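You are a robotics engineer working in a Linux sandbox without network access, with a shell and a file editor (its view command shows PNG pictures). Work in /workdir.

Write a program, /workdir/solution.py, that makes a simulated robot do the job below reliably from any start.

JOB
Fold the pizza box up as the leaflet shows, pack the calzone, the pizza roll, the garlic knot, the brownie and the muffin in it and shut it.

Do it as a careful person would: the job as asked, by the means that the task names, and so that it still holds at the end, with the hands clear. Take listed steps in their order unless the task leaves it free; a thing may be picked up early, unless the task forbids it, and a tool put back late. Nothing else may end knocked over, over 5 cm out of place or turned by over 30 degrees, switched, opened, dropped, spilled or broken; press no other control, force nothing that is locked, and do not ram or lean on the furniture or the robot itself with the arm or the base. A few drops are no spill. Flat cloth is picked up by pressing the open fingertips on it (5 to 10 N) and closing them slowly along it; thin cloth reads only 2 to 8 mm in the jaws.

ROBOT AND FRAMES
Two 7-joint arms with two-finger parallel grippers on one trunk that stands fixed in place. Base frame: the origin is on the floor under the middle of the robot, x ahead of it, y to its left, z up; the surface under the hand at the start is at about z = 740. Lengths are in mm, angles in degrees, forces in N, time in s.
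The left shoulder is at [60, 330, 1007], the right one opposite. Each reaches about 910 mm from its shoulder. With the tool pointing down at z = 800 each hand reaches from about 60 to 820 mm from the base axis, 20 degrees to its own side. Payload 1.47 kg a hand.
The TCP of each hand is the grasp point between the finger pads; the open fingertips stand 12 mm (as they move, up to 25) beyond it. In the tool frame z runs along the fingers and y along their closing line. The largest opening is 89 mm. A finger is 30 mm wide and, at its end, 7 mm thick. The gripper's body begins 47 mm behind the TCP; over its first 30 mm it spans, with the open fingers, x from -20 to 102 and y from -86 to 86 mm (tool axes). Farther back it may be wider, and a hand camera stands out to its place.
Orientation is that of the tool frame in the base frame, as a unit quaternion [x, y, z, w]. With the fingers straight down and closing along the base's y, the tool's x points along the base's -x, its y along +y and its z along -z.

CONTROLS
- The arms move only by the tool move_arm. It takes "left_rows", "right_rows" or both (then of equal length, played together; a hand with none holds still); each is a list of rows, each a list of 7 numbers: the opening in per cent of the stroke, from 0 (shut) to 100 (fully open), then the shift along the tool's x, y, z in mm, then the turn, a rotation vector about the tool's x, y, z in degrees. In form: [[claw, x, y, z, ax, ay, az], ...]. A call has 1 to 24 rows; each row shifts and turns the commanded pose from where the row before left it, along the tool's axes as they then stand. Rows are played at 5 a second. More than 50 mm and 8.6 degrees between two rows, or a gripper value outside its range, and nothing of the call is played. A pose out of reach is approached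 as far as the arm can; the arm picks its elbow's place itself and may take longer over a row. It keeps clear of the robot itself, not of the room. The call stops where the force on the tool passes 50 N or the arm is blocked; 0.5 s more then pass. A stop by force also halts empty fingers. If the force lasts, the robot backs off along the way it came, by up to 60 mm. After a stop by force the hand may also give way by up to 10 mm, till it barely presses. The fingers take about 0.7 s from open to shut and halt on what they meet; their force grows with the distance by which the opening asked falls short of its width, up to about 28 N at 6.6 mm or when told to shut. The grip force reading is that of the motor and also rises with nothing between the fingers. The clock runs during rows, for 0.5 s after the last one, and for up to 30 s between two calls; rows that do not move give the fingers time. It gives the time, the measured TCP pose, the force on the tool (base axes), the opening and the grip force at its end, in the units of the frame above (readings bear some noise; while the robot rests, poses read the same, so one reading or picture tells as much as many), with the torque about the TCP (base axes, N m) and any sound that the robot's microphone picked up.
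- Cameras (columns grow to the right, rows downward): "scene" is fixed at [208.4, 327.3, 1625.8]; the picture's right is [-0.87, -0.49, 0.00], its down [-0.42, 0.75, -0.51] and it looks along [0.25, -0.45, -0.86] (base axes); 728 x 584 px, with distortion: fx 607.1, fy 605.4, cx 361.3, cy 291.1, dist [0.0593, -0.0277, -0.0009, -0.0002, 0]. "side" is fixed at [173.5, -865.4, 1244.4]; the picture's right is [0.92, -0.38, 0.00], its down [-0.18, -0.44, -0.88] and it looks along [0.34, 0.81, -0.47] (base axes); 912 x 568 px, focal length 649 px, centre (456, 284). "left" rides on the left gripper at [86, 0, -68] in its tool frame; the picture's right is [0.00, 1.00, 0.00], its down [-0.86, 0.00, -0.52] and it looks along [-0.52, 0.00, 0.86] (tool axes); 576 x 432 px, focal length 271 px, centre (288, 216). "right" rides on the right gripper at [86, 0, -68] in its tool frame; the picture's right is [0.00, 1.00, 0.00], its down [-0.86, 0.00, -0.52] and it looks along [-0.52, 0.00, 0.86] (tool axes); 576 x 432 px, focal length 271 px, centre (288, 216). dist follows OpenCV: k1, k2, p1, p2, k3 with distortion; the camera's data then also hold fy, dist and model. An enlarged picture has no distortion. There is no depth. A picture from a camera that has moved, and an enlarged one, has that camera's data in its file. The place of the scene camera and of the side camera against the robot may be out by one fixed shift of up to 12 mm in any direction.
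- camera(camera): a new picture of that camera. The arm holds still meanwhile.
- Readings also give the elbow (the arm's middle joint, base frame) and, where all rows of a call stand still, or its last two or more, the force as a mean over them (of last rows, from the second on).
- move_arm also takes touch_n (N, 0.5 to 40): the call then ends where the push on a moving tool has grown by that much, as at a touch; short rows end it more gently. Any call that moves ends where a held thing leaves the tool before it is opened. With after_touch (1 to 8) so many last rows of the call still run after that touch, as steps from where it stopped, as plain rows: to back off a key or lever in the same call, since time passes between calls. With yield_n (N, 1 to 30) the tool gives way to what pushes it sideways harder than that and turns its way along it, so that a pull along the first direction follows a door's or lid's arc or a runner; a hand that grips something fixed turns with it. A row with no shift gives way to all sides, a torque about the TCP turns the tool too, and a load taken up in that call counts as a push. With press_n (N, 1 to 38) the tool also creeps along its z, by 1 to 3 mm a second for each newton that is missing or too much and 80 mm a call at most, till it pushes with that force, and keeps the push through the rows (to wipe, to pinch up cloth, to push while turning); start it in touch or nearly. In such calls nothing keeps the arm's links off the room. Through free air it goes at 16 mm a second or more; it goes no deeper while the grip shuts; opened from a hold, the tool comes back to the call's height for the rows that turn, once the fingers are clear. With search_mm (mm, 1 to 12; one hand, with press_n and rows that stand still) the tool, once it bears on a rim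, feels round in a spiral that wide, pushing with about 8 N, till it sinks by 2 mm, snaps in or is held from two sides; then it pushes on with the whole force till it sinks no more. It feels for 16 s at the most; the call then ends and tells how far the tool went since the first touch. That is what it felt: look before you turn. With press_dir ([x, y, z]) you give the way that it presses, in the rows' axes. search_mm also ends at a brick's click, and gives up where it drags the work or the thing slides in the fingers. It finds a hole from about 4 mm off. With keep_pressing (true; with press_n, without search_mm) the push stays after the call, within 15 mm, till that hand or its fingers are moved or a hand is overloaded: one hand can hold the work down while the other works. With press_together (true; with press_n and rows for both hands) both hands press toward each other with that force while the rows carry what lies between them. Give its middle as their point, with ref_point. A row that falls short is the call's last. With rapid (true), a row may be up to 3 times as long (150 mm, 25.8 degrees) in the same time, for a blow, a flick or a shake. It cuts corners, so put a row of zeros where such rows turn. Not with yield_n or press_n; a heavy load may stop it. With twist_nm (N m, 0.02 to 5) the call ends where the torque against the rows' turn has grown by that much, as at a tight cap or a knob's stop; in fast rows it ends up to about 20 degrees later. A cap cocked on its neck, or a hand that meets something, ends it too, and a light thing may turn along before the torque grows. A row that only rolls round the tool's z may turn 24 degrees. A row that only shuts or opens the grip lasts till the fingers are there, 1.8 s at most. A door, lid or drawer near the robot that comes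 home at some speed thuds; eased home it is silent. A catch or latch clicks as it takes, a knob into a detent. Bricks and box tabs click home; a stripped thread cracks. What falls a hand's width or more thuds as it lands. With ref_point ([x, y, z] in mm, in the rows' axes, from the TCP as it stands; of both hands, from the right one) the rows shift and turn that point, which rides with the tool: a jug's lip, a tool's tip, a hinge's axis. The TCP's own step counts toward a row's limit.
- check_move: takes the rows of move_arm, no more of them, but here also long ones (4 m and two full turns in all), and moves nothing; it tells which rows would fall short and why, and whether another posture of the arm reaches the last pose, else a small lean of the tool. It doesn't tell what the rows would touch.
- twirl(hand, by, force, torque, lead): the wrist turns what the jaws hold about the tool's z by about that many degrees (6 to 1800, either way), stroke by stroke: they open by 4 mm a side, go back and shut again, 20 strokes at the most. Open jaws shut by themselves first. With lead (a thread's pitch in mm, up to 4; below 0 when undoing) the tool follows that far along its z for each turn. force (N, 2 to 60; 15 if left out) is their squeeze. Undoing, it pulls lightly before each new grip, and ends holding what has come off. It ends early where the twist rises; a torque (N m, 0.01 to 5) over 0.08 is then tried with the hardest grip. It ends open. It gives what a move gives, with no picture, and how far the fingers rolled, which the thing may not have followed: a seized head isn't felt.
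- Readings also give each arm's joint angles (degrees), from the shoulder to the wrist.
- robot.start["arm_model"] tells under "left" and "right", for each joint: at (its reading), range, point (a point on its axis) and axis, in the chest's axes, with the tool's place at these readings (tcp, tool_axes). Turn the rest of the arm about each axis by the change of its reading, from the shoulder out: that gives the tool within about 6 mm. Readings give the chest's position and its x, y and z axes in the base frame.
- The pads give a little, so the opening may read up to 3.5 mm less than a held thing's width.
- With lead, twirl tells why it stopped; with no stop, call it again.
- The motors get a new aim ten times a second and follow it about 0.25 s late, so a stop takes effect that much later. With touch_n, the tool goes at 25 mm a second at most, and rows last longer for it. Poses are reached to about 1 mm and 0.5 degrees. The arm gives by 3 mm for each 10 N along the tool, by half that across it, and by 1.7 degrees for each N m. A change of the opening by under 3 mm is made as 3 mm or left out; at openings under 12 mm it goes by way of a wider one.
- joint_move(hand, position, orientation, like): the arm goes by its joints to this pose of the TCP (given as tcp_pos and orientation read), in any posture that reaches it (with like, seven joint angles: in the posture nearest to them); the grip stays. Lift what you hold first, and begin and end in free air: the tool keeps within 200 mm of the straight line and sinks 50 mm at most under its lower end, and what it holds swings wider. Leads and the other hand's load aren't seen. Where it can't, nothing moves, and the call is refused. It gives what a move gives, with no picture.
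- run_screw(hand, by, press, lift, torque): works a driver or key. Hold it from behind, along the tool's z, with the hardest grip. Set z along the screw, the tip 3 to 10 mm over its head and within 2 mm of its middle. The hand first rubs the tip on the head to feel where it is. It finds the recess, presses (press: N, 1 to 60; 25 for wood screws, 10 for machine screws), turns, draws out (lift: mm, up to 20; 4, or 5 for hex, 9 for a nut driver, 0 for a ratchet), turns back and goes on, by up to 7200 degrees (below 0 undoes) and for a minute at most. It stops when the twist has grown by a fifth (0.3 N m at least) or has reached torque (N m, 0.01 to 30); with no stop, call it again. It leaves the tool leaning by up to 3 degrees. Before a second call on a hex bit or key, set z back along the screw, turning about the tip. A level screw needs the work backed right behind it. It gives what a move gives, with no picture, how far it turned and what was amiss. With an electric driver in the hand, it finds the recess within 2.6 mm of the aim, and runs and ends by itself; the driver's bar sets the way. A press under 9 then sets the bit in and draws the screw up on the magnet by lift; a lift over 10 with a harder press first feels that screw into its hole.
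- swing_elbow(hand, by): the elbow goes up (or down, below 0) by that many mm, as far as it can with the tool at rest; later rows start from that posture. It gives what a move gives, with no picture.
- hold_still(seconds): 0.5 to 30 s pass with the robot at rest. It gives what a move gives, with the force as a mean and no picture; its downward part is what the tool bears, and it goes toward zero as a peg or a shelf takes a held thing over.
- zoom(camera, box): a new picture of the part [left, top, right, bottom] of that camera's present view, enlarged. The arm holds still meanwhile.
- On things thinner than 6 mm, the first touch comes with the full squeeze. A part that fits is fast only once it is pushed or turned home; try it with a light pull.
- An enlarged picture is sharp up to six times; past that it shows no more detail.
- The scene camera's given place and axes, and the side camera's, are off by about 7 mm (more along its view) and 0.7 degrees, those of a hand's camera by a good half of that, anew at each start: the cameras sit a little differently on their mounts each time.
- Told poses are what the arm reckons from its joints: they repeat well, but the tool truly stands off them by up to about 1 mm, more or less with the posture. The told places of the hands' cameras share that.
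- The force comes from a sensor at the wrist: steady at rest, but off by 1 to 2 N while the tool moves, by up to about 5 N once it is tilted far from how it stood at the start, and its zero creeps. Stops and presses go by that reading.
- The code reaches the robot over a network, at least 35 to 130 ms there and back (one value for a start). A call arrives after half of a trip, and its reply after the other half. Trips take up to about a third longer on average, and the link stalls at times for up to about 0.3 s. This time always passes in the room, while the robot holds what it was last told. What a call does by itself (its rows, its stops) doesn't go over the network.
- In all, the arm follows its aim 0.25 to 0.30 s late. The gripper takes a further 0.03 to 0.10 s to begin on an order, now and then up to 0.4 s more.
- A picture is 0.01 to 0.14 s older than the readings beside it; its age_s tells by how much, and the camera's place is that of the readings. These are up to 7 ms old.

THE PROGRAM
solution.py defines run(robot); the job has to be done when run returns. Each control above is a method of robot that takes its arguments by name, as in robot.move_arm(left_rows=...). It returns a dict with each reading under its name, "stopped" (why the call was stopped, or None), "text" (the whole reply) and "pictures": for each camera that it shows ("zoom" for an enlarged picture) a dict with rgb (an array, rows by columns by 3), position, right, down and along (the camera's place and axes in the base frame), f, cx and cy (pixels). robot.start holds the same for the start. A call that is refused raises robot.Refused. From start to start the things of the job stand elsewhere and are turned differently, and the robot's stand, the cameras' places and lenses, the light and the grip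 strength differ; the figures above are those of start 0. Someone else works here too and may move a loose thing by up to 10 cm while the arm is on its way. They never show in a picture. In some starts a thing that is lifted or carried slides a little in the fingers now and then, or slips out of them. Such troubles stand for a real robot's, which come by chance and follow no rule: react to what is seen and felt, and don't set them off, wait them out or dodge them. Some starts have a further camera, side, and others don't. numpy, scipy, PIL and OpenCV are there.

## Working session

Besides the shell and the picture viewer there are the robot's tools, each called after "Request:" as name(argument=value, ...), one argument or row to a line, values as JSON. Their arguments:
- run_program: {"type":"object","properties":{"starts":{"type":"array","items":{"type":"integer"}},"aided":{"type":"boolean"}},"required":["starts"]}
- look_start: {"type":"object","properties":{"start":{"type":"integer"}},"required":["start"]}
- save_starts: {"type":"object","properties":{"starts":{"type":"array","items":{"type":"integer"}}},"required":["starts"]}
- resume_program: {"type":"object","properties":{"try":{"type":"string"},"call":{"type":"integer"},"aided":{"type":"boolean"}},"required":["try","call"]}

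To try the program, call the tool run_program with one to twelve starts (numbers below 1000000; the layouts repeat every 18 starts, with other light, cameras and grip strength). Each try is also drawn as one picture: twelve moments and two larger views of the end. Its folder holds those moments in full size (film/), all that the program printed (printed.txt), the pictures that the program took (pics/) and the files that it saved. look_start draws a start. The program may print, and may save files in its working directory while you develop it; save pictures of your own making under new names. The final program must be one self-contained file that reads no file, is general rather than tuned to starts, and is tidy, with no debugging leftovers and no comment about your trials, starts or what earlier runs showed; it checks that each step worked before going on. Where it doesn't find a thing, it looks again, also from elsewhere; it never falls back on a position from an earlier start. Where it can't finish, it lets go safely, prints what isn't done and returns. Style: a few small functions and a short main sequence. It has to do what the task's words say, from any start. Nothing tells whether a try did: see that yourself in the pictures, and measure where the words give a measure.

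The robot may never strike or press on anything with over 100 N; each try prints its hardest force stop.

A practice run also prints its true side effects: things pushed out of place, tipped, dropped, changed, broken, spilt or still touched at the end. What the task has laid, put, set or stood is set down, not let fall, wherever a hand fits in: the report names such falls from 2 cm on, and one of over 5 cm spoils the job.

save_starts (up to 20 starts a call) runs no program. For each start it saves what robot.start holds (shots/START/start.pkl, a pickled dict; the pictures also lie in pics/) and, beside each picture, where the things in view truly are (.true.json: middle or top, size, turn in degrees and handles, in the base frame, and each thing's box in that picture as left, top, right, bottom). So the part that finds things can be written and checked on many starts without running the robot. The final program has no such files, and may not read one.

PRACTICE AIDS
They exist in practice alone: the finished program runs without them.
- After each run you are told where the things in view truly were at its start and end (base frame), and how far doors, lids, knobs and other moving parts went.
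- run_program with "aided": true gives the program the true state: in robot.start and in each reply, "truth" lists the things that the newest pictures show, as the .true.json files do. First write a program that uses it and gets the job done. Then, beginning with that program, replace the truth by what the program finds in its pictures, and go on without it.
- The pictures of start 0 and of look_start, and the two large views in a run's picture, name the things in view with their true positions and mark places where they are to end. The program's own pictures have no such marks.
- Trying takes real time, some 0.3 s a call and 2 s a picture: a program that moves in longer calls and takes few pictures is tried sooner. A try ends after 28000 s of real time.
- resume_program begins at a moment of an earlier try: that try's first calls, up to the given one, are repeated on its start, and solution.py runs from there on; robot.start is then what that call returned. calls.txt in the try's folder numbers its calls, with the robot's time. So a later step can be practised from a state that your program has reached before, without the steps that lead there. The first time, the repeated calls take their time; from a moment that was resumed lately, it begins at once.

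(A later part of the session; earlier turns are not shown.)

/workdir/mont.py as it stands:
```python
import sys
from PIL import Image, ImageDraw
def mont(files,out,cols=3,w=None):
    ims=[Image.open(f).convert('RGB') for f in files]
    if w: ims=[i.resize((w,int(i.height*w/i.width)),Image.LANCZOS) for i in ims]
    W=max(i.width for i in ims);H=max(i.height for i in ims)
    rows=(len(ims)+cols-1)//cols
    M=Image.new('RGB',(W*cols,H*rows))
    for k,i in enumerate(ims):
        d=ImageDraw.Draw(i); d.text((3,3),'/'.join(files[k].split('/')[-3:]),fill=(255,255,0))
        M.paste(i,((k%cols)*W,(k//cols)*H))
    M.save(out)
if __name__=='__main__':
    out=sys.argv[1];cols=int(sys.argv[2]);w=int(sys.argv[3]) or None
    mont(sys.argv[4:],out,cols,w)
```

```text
truly, at the start (base frame, mm): pizza box middle [379.0, -92.0, 741.0], turned -178.0 degrees; calzone middle [333.0, 203.0, 764.0], turned -88.0 degrees; pizza box inside top [379.0, -94.0, 743.0], turned -178.0 degrees; pizza roll middle [435.0, 209.0, 763.0], turned -88.0 degrees; garlic knot middle [536.0, 212.0, 763.0], turned -88.0 degrees; brownie middle [385.0, 136.0, 763.0], turned -88.0 degrees; muffin middle [487.0, 139.0, 766.0], turned -88.0 degrees; bread board middle [436.0, 173.0, 746.0], turned -88.0 degrees; pizza box back wall middle [384.0, -208.0, 741.0], turned to -0.0 degrees (shut 90.0, open 0.0); pizza box right side middle [269.0, -96.0, 741.0], turned to 0.0 degrees (shut 90.0, open 0.0); pizza box left side middle [490.0, -87.0, 741.0], turned to 0.0 degrees (shut 90.0, open 0.0); pizza box front wall middle [374.0, 24.0, 741.0], turned to -0.0 degrees (shut 90.0, open 0.0); pizza box right back ear middle [274.0, -211.0, 741.0], turned to 0.0 degrees (shut 90.0, open 0.0); pizza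 box left back ear middle [494.0, -202.0, 741.0], turned to 0.0 degrees (shut 90.0, open 0.0); pizza box wall top middle [373.0, 49.0, 741.0], turned to 0.0 degrees (shut 90.0, open 0.0); pizza box right front ear middle [264.0, 21.0, 741.0], turned to -0.0 degrees (shut 90.0, open 0.0)
truly, at the end (base frame, mm): pizza box middle [408.0, -76.0, 741.0], turned 174.0 degrees; calzone middle [408.0, -74.0, 755.0], turned 174.0 degrees; pizza box inside top [408.0, -77.0, 743.0], turned 174.0 degrees; pizza roll middle [364.0, -121.0, 754.0], turned -109.0 degrees; garlic knot middle [443.0, -129.0, 754.0], turned -111.0 degrees; brownie middle [372.0, -27.0, 754.0], turned -96.0 degrees; muffin middle [451.0, -33.0, 757.0], turned -108.0 degrees; pizza box wall top middle [418.0, 15.0, 785.0], turned to 74.6 degrees (shut 90.0, open 0.0); pizza box lid middle [408.0, -80.0, 782.0], turned to 91.1 degrees (shut 90.0, open 0.0); pizza box left back ear middle [464.0, -172.0, 763.0], turned to 90.0 degrees (shut 90.0, open 0.0); pizza box left lid wing middle [493.0, -86.0, 765.0], turned to 87.4 degrees (shut 90.0, open 0.0); pizza box left side middle [497.0, -85.0, 763.0], turned to 89.2 degrees (shut 90.0, open 0.0); pizza box inner wall middle [417.0, 11.0, 765.0], turned to 104.1 degrees (shut 90.0, open 0.0); pizza box lid flap middle [417.0, 4.0, 763.0], turned to 103.4 degrees (shut 90.0, open 0.0); pizza box front wall middle [418.0, 18.0, 763.0], turned to 89.6 degrees (shut 90.0, open 0.0); pizza box left front ear middle [480.0, 8.0, 763.0], turned to 89.6 degrees (shut 90.0, open 0.0)
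truly, parts that move: pizza box back wall turns from 90 (shut) to 0 (open) degrees: -0 at the start, -0.3 to 90.6 on the way, 89.8 at the end; pizza box right side turns from 90 (shut) to 0 (open) degrees: 0 at the start, 0 to 137.1 on the way, 88.4 at the end; pizza box left side turns from 90 (shut) to 0 (open) degrees: 0 at the start, 0 to 135.8 on the way, 89.2 at the end; pizza box front wall turns from 90 (shut) to 0 (open) degrees: -0 at the start, -0.3 to 90.7 on the way, 89.6 at the end; pizza box right back ear turns from 90 (shut) to 0 (open) degrees: 0 at the start, -3.9 to 156.8 on the way, 89.5 at the end; pizza box left back ear turns from 90 (shut) to 0 (open) degrees: 0 at the start, -2.9 to 158 on the way, 90 at the end; pizza box wall top turns from 90 (shut) to 0 (open) degrees: 0 at the start, 0 to 81 on the way, 74.6 at the end; pizza box right front ear turns from 90 (shut) to 0 (open) degrees: -0 at the start, -3.7 to 159.1 on the way, 89.6 at the end
Done: the box is folded, packed and shut.

start 234: the program ran to its end; ended at 633 s after 312 calls; force stops 0; side effects: none; picture: runs/117_start234/film.png
truly, at the start (base frame, mm): pizza box middle [493.0, -127.0, 741.0], turned 166.0 degrees; calzone middle [305.0, 168.0, 764.0], turned -72.0 degrees; pizza box inside top [493.0, -129.0, 743.0], turned 166.0 degrees; pizza roll middle [401.0, 203.0, 763.0], turned -72.0 degrees; garlic knot middle [498.0, 234.0, 763.0], turned -72.0 degrees; brownie middle [375.0, 119.0, 763.0], turned -72.0 degrees; muffin middle [472.0, 150.0, 766.0], turned -72.0 degrees; pizza box right side middle [386.0, -100.0, 741.0], turned to 0.0 degrees (shut 90.0, open 0.0); pizza box front wall middle [521.0, -15.0, 741.0], turned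 to -0.0 degrees (shut 90.0, open 0.0); pizza box right front ear middle [415.0, 14.0, 741.0], turned to -0.0 degrees (shut 90.0, open 0.0); pizza box wall top middle [527.0, 10.0, 741.0], turned to 0.0 degrees (shut 90.0, open 0.0); pizza box inner wall middle [533.0, 33.0, 741.0], turned to 0.0 degrees (shut 90.0, open 0.0); pizza box back wall middle [465.0, -239.0, 741.0], turned to -0.0 degrees (shut 90.0, open 0.0); pizza box right back ear middle [358.0, -212.0, 741.0], turned to 0.0 degrees (shut 90.0, open 0.0); pizza box left side middle [601.0, -154.0, 741.0], turned to 0.0 degrees (shut 90.0, open 0.0); pizza box left front ear middle [629.0, -39.0, 741.0], turned to -0.0 degrees (shut 90.0, open 0.0)
truly, at the end (base frame, mm): pizza box middle [407.0, -74.0, 741.0], turned 175.0 degrees; calzone middle [405.0, -70.0, 755.0], turned 174.0 degrees; pizza box inside top [407.0, -76.0, 743.0], turned 175.0 degrees; pizza roll middle [362.0, -122.0, 754.0], turned -91.0 degrees; garlic knot middle [442.0, -127.0, 754.0], turned -91.0 degrees; brownie middle [449.0, -31.0, 754.0], turned -96.0 degrees; muffin middle [369.0, -21.0, 757.0], turned -93.0 degrees; pizza box wall top middle [415.0, 17.0, 785.0], turned to 76.0 degrees (shut 90.0, open 0.0); pizza box lid middle [406.0, -79.0, 782.0], turned to 91.2 degrees (shut 90.0, open 0.0); pizza box left back ear middle [463.0, -170.0, 763.0], turned to 90.0 degrees (shut 90.0, open 0.0); pizza box left lid wing middle [492.0, -84.0, 765.0], turned to 87.4 degrees (shut 90.0, open 0.0); pizza box left side middle [496.0, -82.0, 763.0], turned to 89.1 degrees (shut 90.0, open 0.0); pizza box inner wall middle [415.0, 13.0, 765.0], turned to 102.8 degrees (shut 90.0, open 0.0); pizza box lid flap middle [414.0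, 5.0, 762.0], turned to 103.4 degrees (shut 90.0, open 0.0); pizza box front wall middle [416.0, 20.0, 763.0], turned to 89.5 degrees (shut 90.0, open 0.0); pizza box left front ear middle [477.0, 11.0, 763.0], turned to 89.6 degrees (shut 90.0, open 0.0)
truly, parts that move: pizza box right side turns from 90 (shut) to 0 (open) degrees: 0 at the start, 0 to 137.8 on the way, 88.9 at the end; pizza box front wall turns from 90 (shut) to 0 (open) degrees: -0 at the start, -0.3 to 90.8 on the way, 89.5 at the end; pizza box right front ear turns from 90 (shut) to 0 (open) degrees: -0 at the start, -4.7 to 156.2 on the way, 89.6 at the end; pizza box wall top turns from 90 (shut) to 0 (open) degrees: 0 at the start, 0 to 82 on the way, 76 at the end; pizza box inner wall turns from 90 (shut) to 0 (open) degrees: 0 at the start, -2.8 to 127.9 on the way, 102.8 at the end; pizza box back wall turns from 90 (shut) to 0 (open) degrees: -0 at the start, -0.8 to 90.6 on the way, 90.5 at the end; pizza box right back ear turns from 90 (shut) to 0 (open) degrees: 0 at the start, -4.9 to 160.2 on the way, 91.1 at the end; pizza box left side turns from 90 (shut) to 0 (open) degrees: 0 at the start, 0 to 136.2 on the way, 89.1 at the end
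Done: the box is folded, packed and shut.

start 235: the program ran to its end; ended at 638 s after 303 calls; force stops 0; side effects: none; picture: runs/117_start235/film.png
truly, at the start (base frame, mm): pizza box middle [458.0, -161.0, 741.0], turned 176.0 degrees; calzone middle [328.0, 196.0, 764.0], turned -84.0 degrees; pizza box inside top [458.0, -162.0, 743.0], turned 176.0 degrees; pizza roll middle [429.0, 211.0, 763.0], turned -84.0 degrees; garlic knot middle [530.0, 223.0, 763.0], turned -84.0 degrees; brownie middle [386.0, 134.0, 763.0], turned -84.0 degrees; muffin middle [487.0, 145.0, 766.0], turned -84.0 degrees; bread board middle [433.0, 175.0, 746.0], turned -84.0 degrees; pizza box front wall middle [465.0, -45.0, 741.0], turned to -0.0 degrees (shut 90.0, open 0.0); pizza box wall top middle [467.0, -20.0, 741.0], turned to 0.0 degrees (shut 90.0, open 0.0); pizza box left side middle [568.0, -168.0, 741.0], turned to 0.0 degrees (shut 90.0, open 0.0); pizza box left front ear middle [576.0, -50.0, 741.0], turned to -0.0 degrees (shut 90.0, open 0.0); pizza box inner wall middle [468.0, 4.0, 741.0], turned to 0.0 degrees (shut 90.0, open 0.0); pizza box right side middle [347.0, -153.0, 741.0], turned to 0.0 degrees (shut 90.0, open 0.0); pizza box right front ear middle [355.0, -36.0, 741.0], turned to -0.0 degrees (shut 90.0, open 0.0); pizza box back wall middle [450.0, -276.0, 741.0], turned to -0.0 degrees (shut 90.0, open 0.0)
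truly, at the end (base frame, mm): pizza box middle [408.0, -75.0, 741.0], turned 175.0 degrees; calzone middle [408.0, -73.0, 755.0], turned 174.0 degrees; pizza box inside top [408.0, -77.0, 743.0], turned 175.0 degrees; pizza roll middle [363.0, -121.0, 754.0], turned -104.0 degrees; garlic knot middle [442.0, -126.0, 754.0], turned -106.0 degrees; brownie middle [372.0, -25.0, 754.0], turned -95.0 degrees; muffin middle [449.0, -29.0, 757.0], turned -106.0 degrees; pizza box wall top middle [417.0, 16.0, 785.0], turned to 76.2 degrees (shut 90.0, open 0.0); pizza box lid middle [408.0, -80.0, 782.0], turned to 90.9 degrees (shut 90.0, open 0.0); pizza box left back ear middle [464.0, -171.0, 763.0], turned to 90.0 degrees (shut 90.0, open 0.0); pizza box left lid wing middle [493.0, -85.0, 766.0], turned to 87.4 degrees (shut 90.0, open 0.0); pizza box left side middle [497.0, -83.0, 763.0], turned to 89.1 degrees (shut 90.0, open 0.0); pizza box inner wall middle [416.0, 12.0, 765.0], turned to 102.6 degrees (shut 90.0, open 0.0); pizza box lid flap middle [416.0, 4.0, 763.0], turned to 103.4 degrees (shut 90.0, open 0.0); pizza box front wall middle [417.0, 19.0, 763.0], turned to 89.5 degrees (shut 90.0, open 0.0); pizza box left front ear middle [479.0, 10.0, 763.0], turned to 89.6 degrees (shut 90.0, open 0.0)
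truly, parts that move: pizza box front wall turns from 90 (shut) to 0 (open) degrees: -0 at the start, -0.3 to 90.8 on the way, 89.5 at the end; pizza box wall top turns from 90 (shut) to 0 (open) degrees: 0 at the start, 0 to 82.2 on the way, 76.2 at the end; pizza box left side turns from 90 (shut) to 0 (open) degrees: 0 at the start, 0 to 136.1 on the way, 89.1 at the end; pizza box left front ear turns from 90 (shut) to 0 (open) degrees: -0 at the start, -3.6 to 160.6 on the way, 89.6 at the end; pizza box inner wall turns from 90 (shut) to 0 (open) degrees: 0 at the start, -3.7 to 133.4 on the way, 102.6 at the end; pizza box right side turns from 90 (shut) to 0 (open) degrees: 0 at the start, 0 to 137.8 on the way, 88.6 at the end; pizza box right front ear turns from 90 (shut) to 0 (open) degrees: -0 at the start, -4.8 to 156.6 on the way, 89.6 at the end; pizza box back wall turns from 90 (shut) to 0 (open) degrees: -0 at the start, -0.5 to 90.5 on the way, 90.5 at the end
Done: the box is folded, packed and shut.

start 236: the program ran to its end; ended at 682 s after 326 calls; force stops 0; side effects: none; picture: runs/117_start236/film.png
truly, at the start (base frame, mm): pizza box middle [448.0, -166.0, 741.0], turned 153.0 degrees; calzone middle [325.0, 188.0, 764.0], turned -87.0 degrees; pizza box inside top [448.0, -167.0, 743.0], turned 153.0 degrees; pizza roll middle [426.0, 195.0, 763.0], turned -87.0 degrees; garlic knot middle [528.0, 200.0, 763.0], turned -87.0 degrees; brownie middle [379.0, 121.0, 763.0], turned -87.0 degrees; muffin middle [481.0, 126.0, 766.0], turned -87.0 degrees; pizza box front wall middle [500.0, -62.0, 741.0], turned to -0.0 degrees (shut 90.0, open 0.0); pizza box right side middle [349.0, -116.0, 741.0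], turned to 0.0 degrees (shut 90.0, open 0.0); pizza box wall top middle [512.0, -40.0, 741.0], turned to 0.0 degrees (shut 90.0, open 0.0); pizza box right front ear middle [403.0, -11.0, 741.0], turned to -0.0 degrees (shut 90.0, open 0.0); pizza box left side middle [547.0, -216.0, 741.0], turned to 0.0 degrees (shut 90.0, open 0.0); pizza box inner wall middle [523.0, -18.0, 741.0], turned to 0.0 degrees (shut 90.0, open 0.0); pizza box back wall middle [396.0, -269.0, 741.0], turned to -0.0 degrees (shut 90.0, open 0.0); pizza box left front ear middle [600.0, -110.0, 741.0], turned to -0.0 degrees (shut 90.0, open 0.0); pizza box right back ear middle [298.0, -219.0, 741.0], turned to 0.0 degrees (shut 90.0, open 0.0)
truly, at the end (base frame, mm): pizza box middle [409.0, -75.0, 741.0], turned 173.0 degrees; calzone middle [407.0, -72.0, 755.0], turned 173.0 degrees; pizza box inside top [409.0, -77.0, 743.0], turned 173.0 degrees; pizza roll middle [360.0, -121.0, 754.0], turned -108.0 degrees; garlic knot middle [441.0, -132.0, 754.0], turned -112.0 degrees; brownie middle [372.0, -27.0, 754.0], turned -97.0 degrees; muffin middle [451.0, -34.0, 757.0], turned -109.0 degrees; pizza box wall top middle [420.0, 15.0, 785.0], turned to 75.0 degrees (shut 90.0, open 0.0); pizza box lid middle [408.0, -80.0, 783.0], turned to 90.7 degrees (shut 90.0, open 0.0); pizza box left back ear middle [462.0, -173.0, 763.0], turned to 90.4 degrees (shut 90.0, open 0.0); pizza box left lid wing middle [493.0, -88.0, 766.0], turned to 87.4 degrees (shut 90.0, open 0.0); pizza box left side middle [498.0, -86.0, 763.0], turned to 89.1 degrees (shut 90.0, open 0.0); pizza box lid flap middle [419.0, 4.0, 764.0], turned to 103.4 degrees (shut 90.0, open 0.0); pizza box inner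 wall middle [420.0, 11.0, 765.0], turned to 103.7 degrees (shut 90.0, open 0.0); pizza box front wall middle [421.0, 18.0, 763.0], turned to 89.6 degrees (shut 90.0, open 0.0); pizza box left front ear middle [482.0, 7.0, 763.0], turned to 89.6 degrees (shut 90.0, open 0.0)
truly, parts that move: pizza box front wall turns from 90 (shut) to 0 (open) degrees: -0 at the start, -0.3 to 90.7 on the way, 89.6 at the end; pizza box right side turns from 90 (shut) to 0 (open) degrees: 0 at the start, 0 to 137.1 on the way, 88.4 at the end; pizza box wall top turns from 90 (shut) to 0 (open) degrees: 0 at the start, 0 to 81.4 on the way, 75 at the end; pizza box right front ear turns from 90 (shut) to 0 (open) degrees: -0 at the start, -3.7 to 160.1 on the way, 89.6 at the end; pizza box left side turns from 90 (shut) to 0 (open) degrees: 0 at the start, 0 to 135.8 on the way, 89.1 at the end; pizza box inner wall turns from 90 (shut) to 0 (open) degrees: 0 at the start, -4.1 to 128.1 on the way, 103.7 at the end; pizza box back wall turns from 90 (shut) to 0 (open) degrees: -0 at the start, -0.1 to 90.6 on the way, 90.3 at the end; pizza box left front ear turns from 90 (shut) to 0 (open) degrees: -0 at the start, -2.8 to 156.4 on the way, 89.6 at the end
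Done: the box is folded, packed and shut.

start 237: the program ran to its end; ended at 633 s after 313 calls; force stops 0; side effects: none; picture: runs/117_start237/film.png
truly, at the start (base frame, mm): pizza box middle [438.0, -147.0, 741.0], turned 179.0 degrees; calzone middle [314.0, 191.0, 764.0], turned -82.0 degrees; pizza box inside top [438.0, -149.0, 743.0], turned 179.0 degrees; pizza roll middle [415.0, 209.0, 763.0], turned -82.0 degrees; garlic knot middle [516.0, 223.0, 763.0], turned -82.0 degrees; brownie middle [374.0, 130.0, 763.0], turned -82.0 degrees; muffin middle [475.0, 145.0, 766.0], turned -82.0 degrees; pizza box left side middle [549.0, -149.0, 741.0], turned to 0.0 degrees (shut 90.0, open 0.0); pizza box right side middle [328.0, -146.0, 741.0], turned to 0.0 degrees (shut 90.0, open 0.0); pizza box back wall middle [437.0, -263.0, 741.0], turned to -0.0 degrees (shut 90.0, open 0.0); pizza box front wall middle [440.0, -31.0, 741.0], turned to -0.0 degrees (shut 90.0, open 0.0); pizza box wall top middle [440.0, -7.0, 741.0], turned to 0.0 degrees (shut 90.0, open 0.0); pizza box left back ear middle [547.0, -264.0, 741.0], turned to 0.0 degrees (shut 90.0, open 0.0); pizza box right back ear middle [326.0, -261.0, 741.0], turned to 0.0 degrees (shut 90.0, open 0.0); pizza box left front ear middle [550.0, -31.0, 741.0], turned to -0.0 degrees (shut 90.0, open 0.0); pizza box right front ear middle [329.0, -28.0, 741.0], turned to -0.0 degrees (shut 90.0, open 0.0)
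truly, at the end (base frame, mm): pizza box middle [413.0, -76.0, 741.0], turned 174.0 degrees; calzone middle [413.0, -74.0, 755.0], turned 173.0 degrees; pizza box inside top [413.0, -77.0, 743.0], turned 174.0 degrees; pizza roll middle [367.0, -120.0, 754.0], turned -104.0 degrees; garlic knot middle [448.0, -129.0, 754.0], turned -104.0 degrees; brownie middle [378.0, -25.0, 754.0], turned -96.0 degrees; muffin middle [457.0, -32.0, 757.0], turned -107.0 degrees; pizza box wall top middle [423.0, 15.0, 785.0], turned to 74.9 degrees (shut 90.0, open 0.0); pizza box lid middle [413.0, -80.0, 781.0], turned to 91.5 degrees (shut 90.0, open 0.0); pizza box left back ear middle [468.0, -173.0, 763.0], turned to 90.0 degrees (shut 90.0, open 0.0); pizza box left lid wing middle [498.0, -87.0, 765.0], turned to 87.4 degrees (shut 90.0, open 0.0); pizza box left side middle [502.0, -85.0, 763.0], turned to 89.1 degrees (shut 90.0, open 0.0); pizza box inner wall middle [423.0, 11.0, 765.0], turned to 103.8 degrees (shut 90.0, open 0.0); pizza box lid flap middle [422.0, 4.0, 761.0], turned to 103.3 degrees (shut 90.0, open 0.0); pizza box front wall middle [424.0, 18.0, 763.0], turned to 89.6 degrees (shut 90.0, open 0.0); pizza box right front ear middle [362.0, 22.0, 763.0], turned to 89.6 degrees (shut 90.0, open 0.0)
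truly, parts that move: pizza box left side turns from 90 (shut) to 0 (open) degrees: 0 at the start, 0 to 136.3 on the way, 89.1 at the end; pizza box right side turns from 90 (shut) to 0 (open) degrees: 0 at the start, 0 to 137.9 on the way, 88.5 at the end; pizza box back wall turns from 90 (shut) to 0 (open) degrees: -0 at the start, -0.1 to 90.6 on the way, 90.5 at the end; pizza box front wall turns from 90 (shut) to 0 (open) degrees: -0 at the start, -0.3 to 90.7 on the way, 89.6 at the end; pizza box wall top turns from 90 (shut) to 0 (open) degrees: 0 at the start, 0 to 81.1 on the way, 74.9 at the end; pizza box left back ear turns from 90 (shut) to 0 (open) degrees: 0 at the start, -3.9 to 158.2 on the way, 90 at the end; pizza box right back ear turns from 90 (shut) to 0 (open) degrees: 0 at the start, -5.1 to 161.5 on the way, 90 at the end; pizza box left front ear turns from 90 (shut) to 0 (open) degrees: -0 at the start, -3.9 to 159.3 on the way, 89.6 at the end
Done: the box is folded, packed and shut.

start 238: the program ran to its end; ended at 110 s after 68 calls; force stops 0; side effects: none; picture: runs/117_start238/film.png
truly, at the start (base frame, mm): pizza box middle [351.0, -175.0, 741.0], turned -179.0 degrees; calzone middle [315.0, 192.0, 764.0], turned -89.0 degrees; pizza box inside top [351.0, -176.0, 743.0], turned -179.0 degrees; pizza roll middle [417.0, 196.0, 763.0], turned -89.0 degrees; garlic knot middle [519.0, 197.0, 763.0], turned -89.0 degrees; brownie middle [367.0, 123.0, 763.0], turned -89.0 degrees; muffin middle [469.0, 124.0, 766.0], turned -89.0 degrees; pizza box front wall middle [349.0, -59.0, 741.0], turned to -0.0 degrees (shut 90.0, open 0.0); pizza box wall top middle [348.0, -34.0, 741.0], turned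 to 0.0 degrees (shut 90.0, open 0.0); pizza box inner wall middle [348.0, -10.0, 741.0], turned to 0.0 degrees (shut 90.0, open 0.0); pizza box left front ear middle [459.0, -55.0, 741.0], turned to -0.0 degrees (shut 90.0, open 0.0); pizza box left side middle [462.0, -172.0, 741.0], turned to 0.0 degrees (shut 90.0, open 0.0); pizza box right front ear middle [238.0, -59.0, 741.0], turned to -0.0 degrees (shut 90.0, open 0.0); bread board middle [417.0, 160.0, 746.0], turned -89.0 degrees; pizza box right side middle [240.0, -177.0, 741.0], turned to 0.0 degrees (shut 90.0, open 0.0); pizza box back wall middle [354.0, -290.0, 741.0], turned to -0.0 degrees (shut 90.0, open 0.0)
truly, at the end (base frame, mm): pizza box middle [308.0, -176.0, 741.0], turned -179.0 degrees; calzone middle [315.0, 192.0, 764.0], turned -89.0 degrees; pizza box inside top [308.0, -178.0, 743.0], turned -179.0 degrees; pizza roll middle [417.0, 196.0, 763.0], turned -89.0 degrees; garlic knot middle [519.0, 197.0, 763.0], turned -89.0 degrees; brownie middle [367.0, 123.0, 763.0], turned -89.0 degrees; muffin middle [469.0, 124.0, 766.0], turned -89.0 degrees; pizza box left side middle [419.0, -175.0, 742.0], turned to 1.0 degrees (shut 90.0, open 0.0); pizza box left back ear middle [420.0, -290.0, 742.0], turned to -0.0 degrees (shut 90.0, open 0.0); pizza box left front ear middle [417.0, -57.0, 742.0], turned to 0.1 degrees (shut 90.0, open 0.0); pizza box back wall middle [310.0, -292.0, 741.0], turned to 0.0 degrees (shut 90.0, open 0.0); pizza box front wall middle [307.0, -61.0, 742.0], turned to 0.2 degrees (shut 90.0, open 0.0); pizza box wall top middle [306.0, -36.0, 742.0], turned to -0.0 degrees (shut 90.0, open 0.0); pizza box right front ear middle [196.0, -60.0, 741.0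], turned to 0.2 degrees (shut 90.0, open 0.0); pizza box right side middle [198.0, -178.0, 741.0], turned to -1.4 degrees (shut 90.0, open 0.0); pizza box inner wall middle [306.0, -11.0, 742.0], turned to -0.0 degrees (shut 90.0, open 0.0)
truly, parts that move: pizza box front wall turns from 90 (shut) to 0 (open) degrees: -0 at the start, -0 to 0.2 on the way, 0.2 at the end; pizza box wall top turns from 90 (shut) to 0 (open) degrees: 0 at the start, 0 to 0 on the way, -0 at the end; pizza box inner wall turns from 90 (shut) to 0 (open) degrees: 0 at the start, 0 to 0 on the way, -0 at the end; pizza box left front ear turns from 90 (shut) to 0 (open) degrees: -0 at the start, -0 to 0.1 on the way, 0.1 at the end; pizza box left side turns from 90 (shut) to 0 (open) degrees: 0 at the start, 0 to 5.6 on the way, 1 at the end; pizza box right front ear turns from 90 (shut) to 0 (open) degrees: -0 at the start, -0 to 0.2 on the way, 0.2 at the end; pizza box right side turns from 90 (shut) to 0 (open) degrees: 0 at the start, -7.1 to 0 on the way, -1.4 at the end; pizza box back wall turns from 90 (shut) to 0 (open) degrees: -0 at the start, -0.4 to 0.1 on the way, 0 at the end
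Stopped: the box was not found. Not done: raise far wall, draw home, raise near wall, fold ears, raise front wall, lock front wall, raise back wall, fold far wing, fold near wing, fold flap, pack, tuck flap, guide wings, press lid

start 239: the program ran to its end; ended at 638 s after 305 calls; force stops 0; side effects: none; picture: runs/117_start239/film.png
truly, at the start (base frame, mm): pizza box middle [374.0, -173.0, 741.0], turned 171.0 degrees; calzone middle [301.0, 192.0, 764.0], turned -83.0 degrees; pizza box inside top [374.0, -175.0, 743.0], turned 171.0 degrees; pizza roll middle [402.0, 209.0, 763.0], turned -83.0 degrees; garlic knot middle [503.0, 222.0, 763.0], turned -83.0 degrees; brownie middle [361.0, 131.0, 763.0], turned -83.0 degrees; muffin middle [462.0, 144.0, 766.0], turned -83.0 degrees; pizza box left front ear middle [503.0, -75.0, 741.0], turned to -0.0 degrees (shut 90.0, open 0.0); pizza box left side middle [484.0, -191.0, 741.0], turned to 0.0 degrees (shut 90.0, open 0.0); pizza box front wall middle [393.0, -59.0, 741.0], turned to -0.0 degrees (shut 90.0, open 0.0); pizza box wall top middle [397.0, -34.0, 741.0], turned to 0.0 degrees (shut 90.0, open 0.0); pizza box inner wall middle [401.0, -10.0, 741.0], turned to 0.0 degrees (shut 90.0, open 0.0); bread board middle [407.0, 173.0, 746.0], turned -83.0 degrees; pizza box leaflet middle [722.0, -232.0, 873.0], turned -95.0 degrees; pizza box left back ear middle [465.0, -304.0, 741.0], turned to 0.0 degrees (shut 90.0, open 0.0); pizza box right front ear middle [285.0, -39.0, 741.0], turned to -0.0 degrees (shut 90.0, open 0.0)
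truly, at the end (base frame, mm): pizza box middle [414.0, -75.0, 741.0], turned 174.0 degrees; calzone middle [412.0, -73.0, 755.0], turned 173.0 degrees; pizza box inside top [413.0, -76.0, 743.0], turned 174.0 degrees; pizza roll middle [368.0, -121.0, 754.0], turned -104.0 degrees; garlic knot middle [448.0, -125.0, 754.0], turned -109.0 degrees; brownie middle [457.0, -34.0, 754.0], turned -96.0 degrees; muffin middle [378.0, -24.0, 757.0], turned -104.0 degrees; pizza box wall top middle [423.0, 16.0, 785.0], turned to 74.4 degrees (shut 90.0, open 0.0); pizza box lid middle [413.0, -79.0, 781.0], turned to 91.8 degrees (shut 90.0, open 0.0); pizza box left back ear middle [469.0, -172.0, 763.0], turned to 89.9 degrees (shut 90.0, open 0.0); pizza box left lid wing middle [498.0, -86.0, 764.0], turned to 87.4 degrees (shut 90.0, open 0.0); pizza box left side middle [502.0, -84.0, 763.0], turned to 89.2 degrees (shut 90.0, open 0.0); pizza box inner wall middle [423.0, 12.0, 765.0], turned to 104.3 degrees (shut 90.0, open 0.0); pizza box front wall middle [423.0, 19.0, 763.0], turned to 89.6 degrees (shut 90.0, open 0.0); pizza box right front ear middle [361.0, 22.0, 763.0], turned to 89.6 degrees (shut 90.0, open 0.0); pizza box left front ear middle [485.0, 9.0, 763.0], turned to 89.6 degrees (shut 90.0, open 0.0)
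truly, parts that move: pizza box left front ear turns from 90 (shut) to 0 (open) degrees: -0 at the start, -4.7 to 158.4 on the way, 89.6 at the end; pizza box left side turns from 90 (shut) to 0 (open) degrees: 0 at the start, 0 to 136.6 on the way, 89.2 at the end; pizza box front wall turns from 90 (shut) to 0 (open) degrees: -0 at the start, -0.3 to 90.7 on the way, 89.6 at the end; pizza box wall top turns from 90 (shut) to 0 (open) degrees: 0 at the start, 0 to 80.7 on the way, 74.4 at the end; pizza box inner wall turns from 90 (shut) to 0 (open) degrees: 0 at the start, -3.9 to 130.8 on the way, 104.3 at the end; pizza box left back ear turns from 90 (shut) to 0 (open) degrees: 0 at the start, -4.7 to 158 on the way, 89.9 at the end; pizza box right front ear turns from 90 (shut) to 0 (open) degrees: -0 at the start, -4.2 to 158.7 on the way, 89.6 at the end; pizza box lid flap turns from 90 (shut) to 0 (open) degrees: 0 at the start, -0.1 to 172 on the way, 103.3 at the end
Done: the box is folded, packed and shut.

start 240: the program ran to its end; ended at 632 s after 309 calls; force stops 0; side effects: none; picture: runs/117_start240/film.png
truly, at the start (base frame, mm): pizza box middle [459.0, -137.0, 741.0], turned 174.0 degrees; calzone middle [334.0, 194.0, 764.0], turned -93.0 degrees; pizza box inside top [459.0, -138.0, 743.0], turned 174.0 degrees; pizza roll middle [436.0, 192.0, 763.0], turned -93.0 degrees; garlic knot middle [538.0, 186.0, 763.0], turned -93.0 degrees; brownie middle [381.0, 122.0, 763.0], turned -93.0 degrees; muffin middle [483.0, 117.0, 766.0], turned -93.0 degrees; pizza box front wall middle [471.0, -21.0, 741.0], turned to -0.0 degrees (shut 90.0, open 0.0); pizza box wall top middle [473.0, 3.0, 741.0],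 turned to 0.0 degrees (shut 90.0, open 0.0); pizza box right side middle [349.0, -125.0, 741.0], turned to 0.0 degrees (shut 90.0, open 0.0); pizza box inner wall middle [476.0, 28.0, 741.0], turned to 0.0 degrees (shut 90.0, open 0.0); bread board middle [434.0, 156.0, 746.0], turned -93.0 degrees; pizza box right front ear middle [361.0, -8.0, 741.0], turned to -0.0 degrees (shut 90.0, open 0.0); pizza box left side middle [569.0, -148.0, 741.0], turned to 0.0 degrees (shut 90.0, open 0.0); pizza box left front ear middle [581.0, -31.0, 741.0], turned to -0.0 degrees (shut 90.0, open 0.0); pizza box back wall middle [447.0, -252.0, 741.0], turned to -0.0 degrees (shut 90.0, open 0.0)
truly, at the end (base frame, mm): pizza box middle [411.0, -78.0, 741.0], turned 170.0 degrees; calzone middle [411.0, -76.0, 755.0], turned 170.0 degrees; pizza box inside top [411.0, -80.0, 743.0], turned 170.0 degrees; pizza roll middle [363.0, -120.0, 754.0], turned -118.0 degrees; garlic knot middle [438.0, -134.0, 754.0], turned -116.0 degrees; brownie middle [457.0, -42.0, 754.0], turned -101.0 degrees; muffin middle [379.0, -26.0, 757.0], turned -118.0 degrees; pizza box wall top middle [428.0, 11.0, 785.0], turned to 74.3 degrees (shut 90.0, open 0.0); pizza box lid middle [411.0, -83.0, 782.0], turned to 91.0 degrees (shut 90.0, open 0.0); pizza box left lid wing middle [495.0, -96.0, 766.0], turned to 87.4 degrees (shut 90.0, open 0.0); pizza box left side middle [499.0, -94.0, 763.0], turned to 89.1 degrees (shut 90.0, open 0.0); pizza box left back ear middle [459.0, -179.0, 763.0], turned to 89.8 degrees (shut 90.0, open 0.0); pizza box inner wall middle [427.0, 8.0, 765.0], turned to 104.4 degrees (shut 90.0, open 0.0); pizza box lid flap middle [426.0, 0.0, 764.0], turned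 to 103.4 degrees (shut 90.0, open 0.0); pizza box front wall middle [428.0, 15.0, 763.0], turned to 89.6 degrees (shut 90.0, open 0.0); pizza box right front ear middle [367.0, 23.0, 763.0], turned to 89.6 degrees (shut 90.0, open 0.0)
truly, parts that move: pizza box front wall turns from 90 (shut) to 0 (open) degrees: -0 at the start, -0.3 to 90.7 on the way, 89.6 at the end; pizza box wall top turns from 90 (shut) to 0 (open) degrees: 0 at the start, 0 to 80.9 on the way, 74.3 at the end; pizza box right side turns from 90 (shut) to 0 (open) degrees: 0 at the start, 0 to 138 on the way, 89.1 at the end; pizza box inner wall turns from 90 (shut) to 0 (open) degrees: 0 at the start, -3.8 to 131.6 on the way, 104.4 at the end; pizza box right front ear turns from 90 (shut) to 0 (open) degrees: -0 at the start, -5.1 to 158.8 on the way, 89.6 at the end; pizza box left side turns from 90 (shut) to 0 (open) degrees: 0 at the start, 0 to 136.1 on the way, 89.1 at the end; pizza box left front ear turns from 90 (shut) to 0 (open) degrees: -0 at the start, -3.5 to 159 on the way, 89.6 at the end; pizza box back wall turns from 90 (shut) to 0 (open) degrees: -0 at the start, -0.2 to 88.1 on the way, 88.1 at the end
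Done: the box is folded, packed and shut.

start 241: the program ran to its end; ended at 656 s after 326 calls; force stops 0; side effects: none; picture: runs/117_start241/film.png
truly, at the start (base frame, mm): pizza box middle [450.0, -160.0, 741.0], turned 170.0 degrees; calzone middle [325.0, 204.0, 764.0], turned -87.0 degrees; pizza box inside top [450.0, -161.0, 743.0], turned 170.0 degrees; pizza roll middle [427.0, 213.0, 763.0], turned -87.0 degrees; garlic knot middle [528.0, 218.0, 763.0], turned -87.0 degrees; brownie middle [379.0, 138.0, 763.0], turned -87.0 degrees; muffin middle [481.0, 144.0, 766.0], turned -87.0 degrees; pizza box front wall middle [470.0, -45.0, 741.0], turned to -0.0 degrees (shut 90.0, open 0.0); pizza box wall top middle [474.0, -21.0, 741.0], turned to 0.0 degrees (shut 90.0, open 0.0); pizza box inner wall middle [478.0, 3.0, 741.0], turned to 0.0 degrees (shut 90.0, open 0.0); pizza box left front ear middle [579.0, -62.0, 741.0], turned to -0.0 degrees (shut 90.0, open 0.0); pizza box left side middle [559.0, -178.0, 741.0], turned to 0.0 degrees (shut 90.0, open 0.0); pizza box right front ear middle [361.0, -25.0, 741.0], turned to -0.0 degrees (shut 90.0, open 0.0); pizza box right side middle [341.0, -141.0, 741.0], turned to 0.0 degrees (shut 90.0, open 0.0); bread board middle [428.0, 177.0, 746.0], turned -87.0 degrees; pizza box back wall middle [430.0, -274.0, 741.0], turned to -0.0 degrees (shut 90.0, open 0.0)
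truly, at the end (base frame, mm): pizza box middle [410.0, -73.0, 741.0], turned 174.0 degrees; calzone middle [408.0, -71.0, 755.0], turned 175.0 degrees; pizza box inside top [410.0, -74.0, 743.0], turned 174.0 degrees; pizza roll middle [363.0, -119.0, 754.0], turned -107.0 degrees; garlic knot middle [442.0, -125.0, 754.0], turned -111.0 degrees; brownie middle [372.0, -24.0, 754.0], turned -95.0 degrees; muffin middle [451.0, -29.0, 757.0], turned -107.0 degrees; pizza box wall top middle [420.0, 18.0, 785.0], turned to 75.1 degrees (shut 90.0, open 0.0); pizza box lid middle [410.0, -77.0, 781.0], turned to 91.5 degrees (shut 90.0, open 0.0); pizza box left back ear middle [466.0, -170.0, 763.0], turned to 89.9 degrees (shut 90.0, open 0.0); pizza box left lid wing middle [495.0, -84.0, 765.0], turned to 87.4 degrees (shut 90.0, open 0.0); pizza box left side middle [499.0, -82.0, 763.0], turned to 89.2 degrees (shut 90.0, open 0.0); pizza box inner wall middle [419.0, 14.0, 765.0], turned to 103.7 degrees (shut 90.0, open 0.0); pizza box lid flap middle [419.0, 6.0, 762.0], turned to 103.3 degrees (shut 90.0, open 0.0); pizza box front wall middle [420.0, 21.0, 763.0], turned to 89.6 degrees (shut 90.0, open 0.0); pizza box left front ear middle [482.0, 11.0, 763.0], turned to 89.6 degrees (shut 90.0, open 0.0)
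truly, parts that move: pizza box front wall turns from 90 (shut) to 0 (open) degrees: -0 at the start, -0.3 to 90.7 on the way, 89.6 at the end; pizza box wall top turns from 90 (shut) to 0 (open) degrees: 0 at the start, 0 to 81.1 on the way, 75.1 at the end; pizza box inner wall turns from 90 (shut) to 0 (open) degrees: 0 at the start, -4.6 to 129.3 on the way, 103.7 at the end; pizza box left front ear turns from 90 (shut) to 0 (open) degrees: -0 at the start, -4.5 to 157.6 on the way, 89.6 at the end; pizza box left side turns from 90 (shut) to 0 (open) degrees: 0 at the start, 0 to 136.6 on the way, 89.2 at the end; pizza box right front ear turns from 90 (shut) to 0 (open) degrees: -0 at the start, -5.1 to 158 on the way, 89.6 at the end; pizza box right side turns from 90 (shut) to 0 (open) degrees: 0 at the start, 0 to 138 on the way, 88.5 at the end; pizza box back wall turns from 90 (shut) to 0 (open) degrees: -0 at the start, -0.6 to 90 on the way, 90 at the end
Done: the box is folded, packed and shut.
```

```bash
cd /workdir; cat runs/117_start238/calls.txt | cut -c1-260; ls runs/117_start238 runs/117_start238/pics runs/117_start238/film
```

```text
1 4.1 s joint_move
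2 6.7 s joint_move
3 8.7 s move_arm
4 8.8 s camera
5 14.2 s move_arm
6 16.0 s move_arm
7 16.0 s camera
8 20.5 s move_arm
9 20.5 s camera
10 23.9 s move_arm
11 25.8 s joint_move
12 27.8 s move_arm
13 29.1 s move_arm
14 30.3 s move_arm
15 30.4 s camera
16 32.6 s move_arm
17 33.9 s move_arm
18 34.7 s move_arm
19 35.7 s move_arm
20 36.5 s move_arm
21 38.4 s move_arm
22 40.4 s move_arm
23 41.8 s move_arm
24 43.2 s move_arm
25 44.6 s move_arm
26 46.0 s move_arm
27 47.8 s move_arm
28 52.5 s move_arm
29 54.1 s move_arm
30 56.7 s move_arm
31 56.7 s camera
32 58.3 s move_arm
33 59.7 s move_arm
34 60.9 s move_arm
35 61.0 s camera
36 63.2 s move_arm
37 64.6 s move_arm
38 65.4 s move_arm
39 66.4 s move_arm
40 67.2 s move_arm
41 69.0 s move_arm
42 71.0 s move_arm
43 72.4 s move_arm
44 74.5 s move_arm
45 75.7 s move_arm
46 77.1 s move_arm
47 78.1 s move_arm
48 79.1 s move_arm
49 81.0 s move_arm
50 83.0 s move_arm
51 84.2 s move_arm
52 85.0 s move_arm
53 86.0 s move_arm
54 87.8 s move_arm
55 89.8 s move_arm
56 91.0 s move_arm
57 95.7 s move_arm
58 97.3 s move_arm
59 99.9 s move_arm
60 100.0 s camera
61 101.6 s move_arm
62 101.7 s camera
63 103.5 s move_arm
64 103.6 s camera
65 105.7 s move_arm
66 106.5 s move_arm
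67 108.7 s move_arm
68 110.3 s move_arm
runs/117_start238:
calls.txt
film
film.png
pics
printed.txt
solution.py

runs/117_start238/film:
00_0s.png
01_14s.png
02_20s.png
03_33s.png
04_45s.png
05_52s.png
06_65s.png
07_71s.png
08_83s.png
09_96s.png
10_102s.png
11_110s.png

runs/117_start238/pics:
000_left.json
000_left.png
000_right.json
000_right.png
000_scene.json
000_scene.png
000_side.json
000_side.png
005_left.json
005_left.png
009_left.json
009_left.png
012_left.json
012_left.png
019_left.json
019_left.png
039_left.json
039_left.png
044_left.json
044_left.png
075_left.json
075_left.png
078_left.json
078_left.png
080_left.json
080_left.png
```

View /workdir/runs/117_start238/film.png

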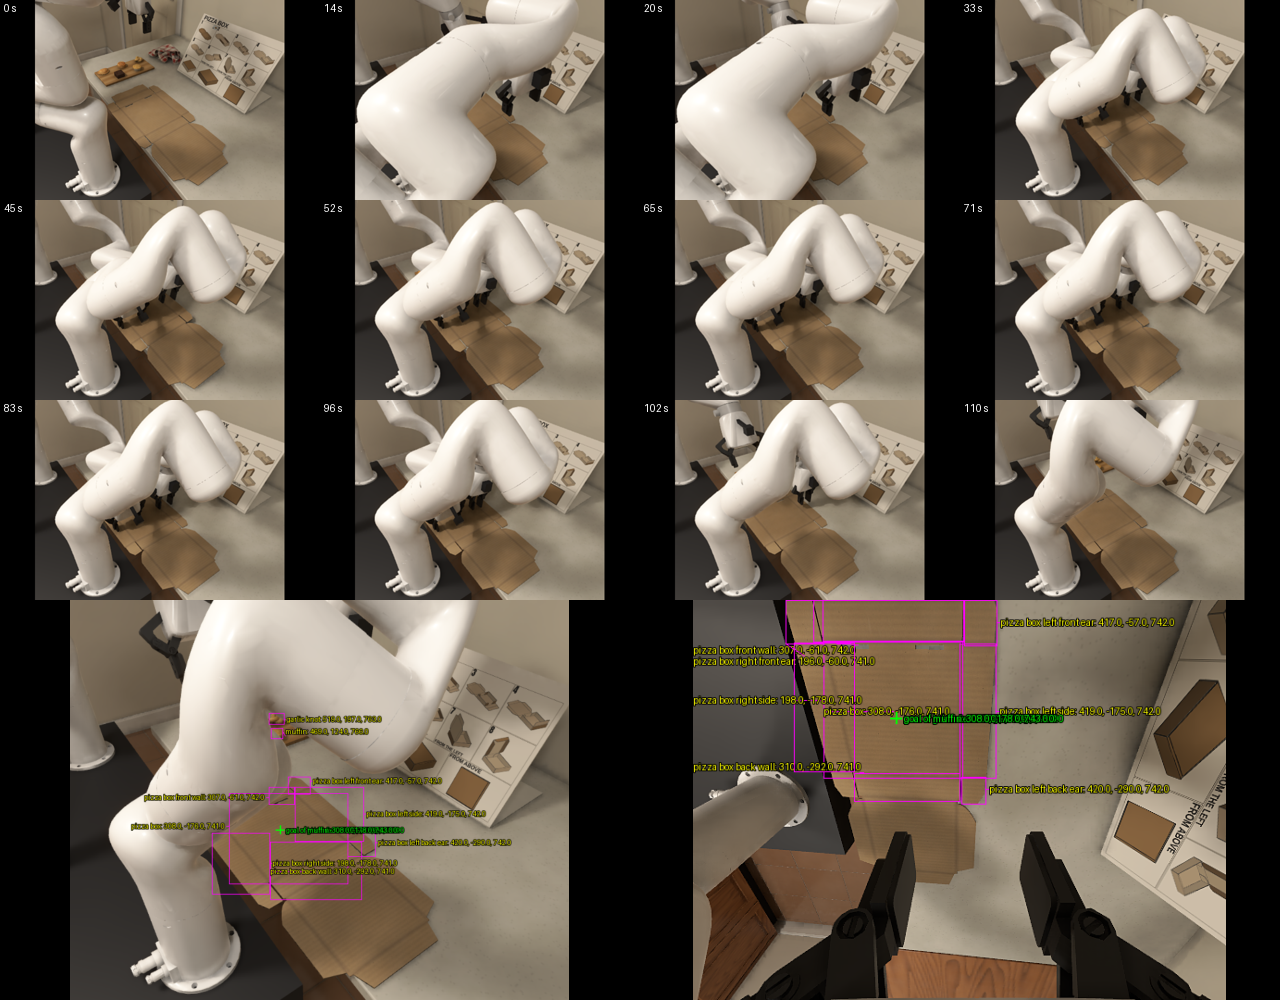

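View /workdir/runs/117_start231/film.png

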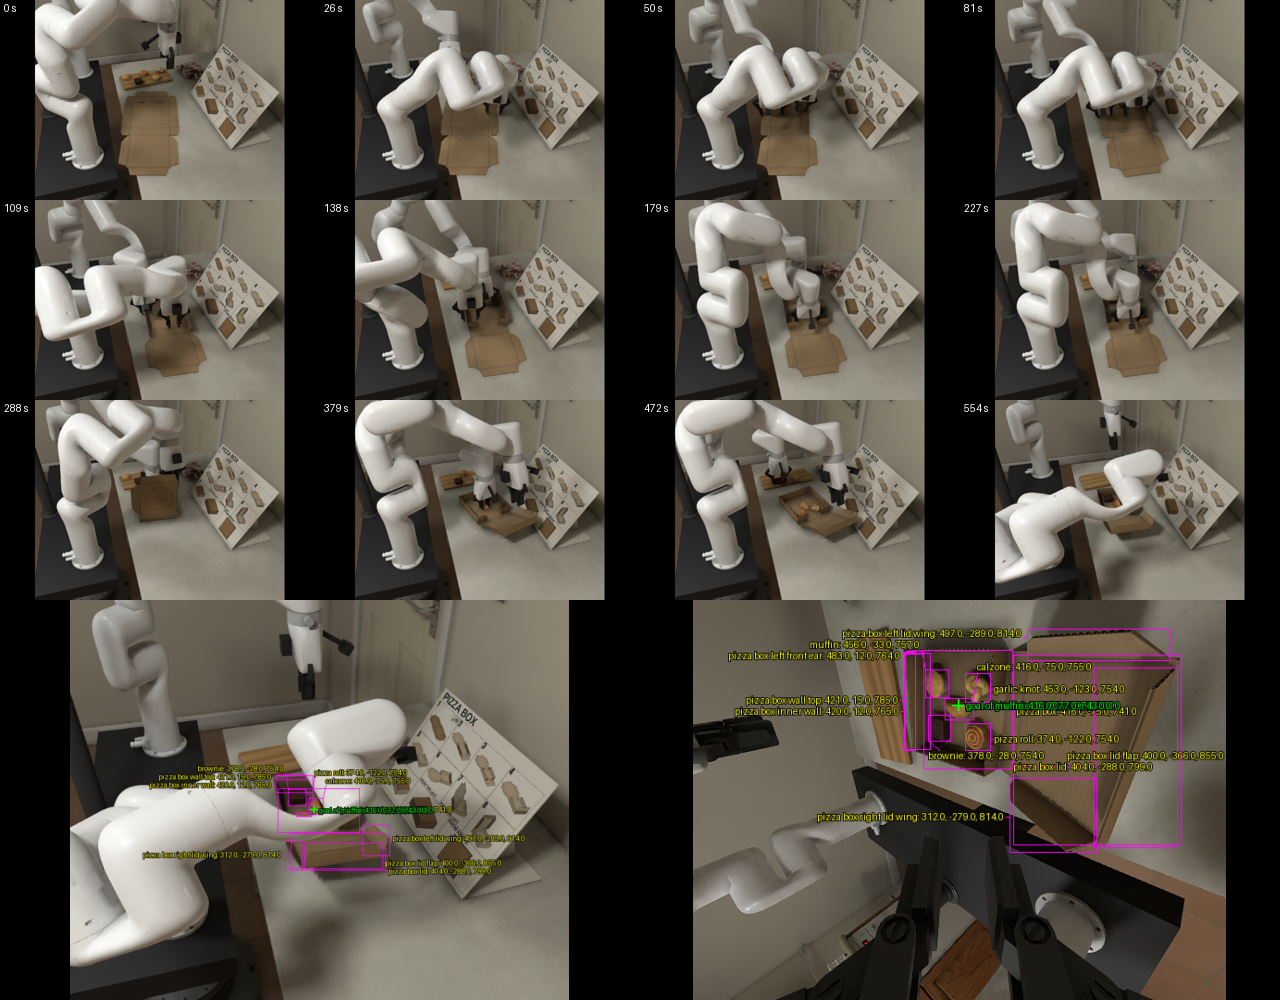

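```bash
cd /workdir && tail -32 runs/117_start231/calls.txt; ls runs/117_start231/film; cat probe.py; cat mk.py; python3 mont.py v/a.png 3 480 runs/117_start238/pics/019_left.png runs/117_start238/pics/039_left.png runs/117_start238/pics/075_left.png runs/117_start238/film/03_33s.png runs/117_start238/film/04_45s.png runs/117_start238/film/05_52s.png
```

```text
252 502.0 s move_arm
253 502.1 s camera
254 505.1 s move_arm
255 506.2 s move_arm
256 507.3 s hold_still
257 508.3 s hold_still
258 509.4 s hold_still
259 513.7 s move_arm
260 515.9 s move_arm
261 517.0 s hold_still
262 518.0 s hold_still
263 519.1 s hold_still
264 520.1 s move_arm
265 524.9 s move_arm
266 524.9 s camera
267 526.7 s move_arm
268 526.8 s camera
269 528.7 s move_arm
270 531.7 s move_arm
271 532.9 s move_arm
272 534.0 s move_arm
273 536.8 s joint_move
274 538.1 s move_arm
275 539.5 s move_arm
276 541.2 s move_arm
277 543.4 s move_arm
278 546.0 s move_arm
279 546.8 s move_arm
280 548.8 s move_arm
281 550.6 s move_arm
282 552.8 s move_arm
283 553.9 s move_arm
00_0s.png
01_26s.png
02_50s.png
03_81s.png
04_109s.png
05_138s.png
06_179s.png
07_227s.png
08_288s.png
09_379s.png
10_472s.png
11_554s.png
import numpy as np
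def run(robot):
    s = robot.start
    print({k: s[k] for k in s if 'gripper' in k or 'tcp' in k or 'force' in k or 'orient' in k})
    for cam in ('left', 'right', 'side', 'scene'):
        try: r = robot.camera(camera=cam)
        except Exception as e: continue
        if cam in ('side', 'scene'):
            p = r['pictures'][cam]; H, W = p['rgb'].shape[:2]; d = np.array([440, -20, 770.]) - p['position']; z = d @ np.array(p['along'])
            c = np.array([p['cx'] + p['f'] * (d @ np.array(p['right'])) / z, p['cy'] + p['f'] * (d @ np.array(p['down'])) / z])
            w = 300 * p['f'] / np.linalg.norm(d) / 2; h = w * H / W
            robot.zoom(camera=cam, box=[int(c[0] - w), int(c[1] - h), int(c[0] + w), int(c[1] + h)])
#!/usr/bin/env python3
"""mk.py step1,step2 [run-number state-name] [--nopics]: builds a dev solution.py"""
import sys,glob,json
a=[x for x in sys.argv[1:] if not x.startswith('--')]
ALL='find_blank raise_far_wall draw_home raise_near_wall fold_ears raise_front_wall lock_front_wall raise_back_wall fold_far_wing fold_near_wing fold_flap pack tuck_flap guide_wings press_lid'.split()
steps=a[0].split(','); st=None
if '..' in a[0]:
    p,q=a[0].split('..'); steps=ALL[ALL.index(p) if p else 0:ALL.index(q)+1 if q else None]
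if len(a)>1:
    st=[]; name=a[2] if len(a)>2 else steps[0]
    for one in a[1].split(','):
        for d in sorted(glob.glob('runs/%03d_*%s'%(int(one.split(':')[0]),'start'+one.split(':')[1] if ':' in one else ''))):
            f=glob.glob(d+'/**/state_%s.json'%name,recursive=True)
            if f: st.append(json.load(open(f[0]))); print('resume',d[5:],st[-1]['n'])
s=''.join(open(f).read() for f in sorted(glob.glob('src/[a-z]_*.py')) if 'main' not in f)
open('solution.py','w').write(s+'STEPS=%r\nSTATES=%r\nPICS=%r\n'%(steps,st,next((x[7:].split(',') for x in sys.argv if x.startswith('--pics=')),'--nopics' not in sys.argv)))
```

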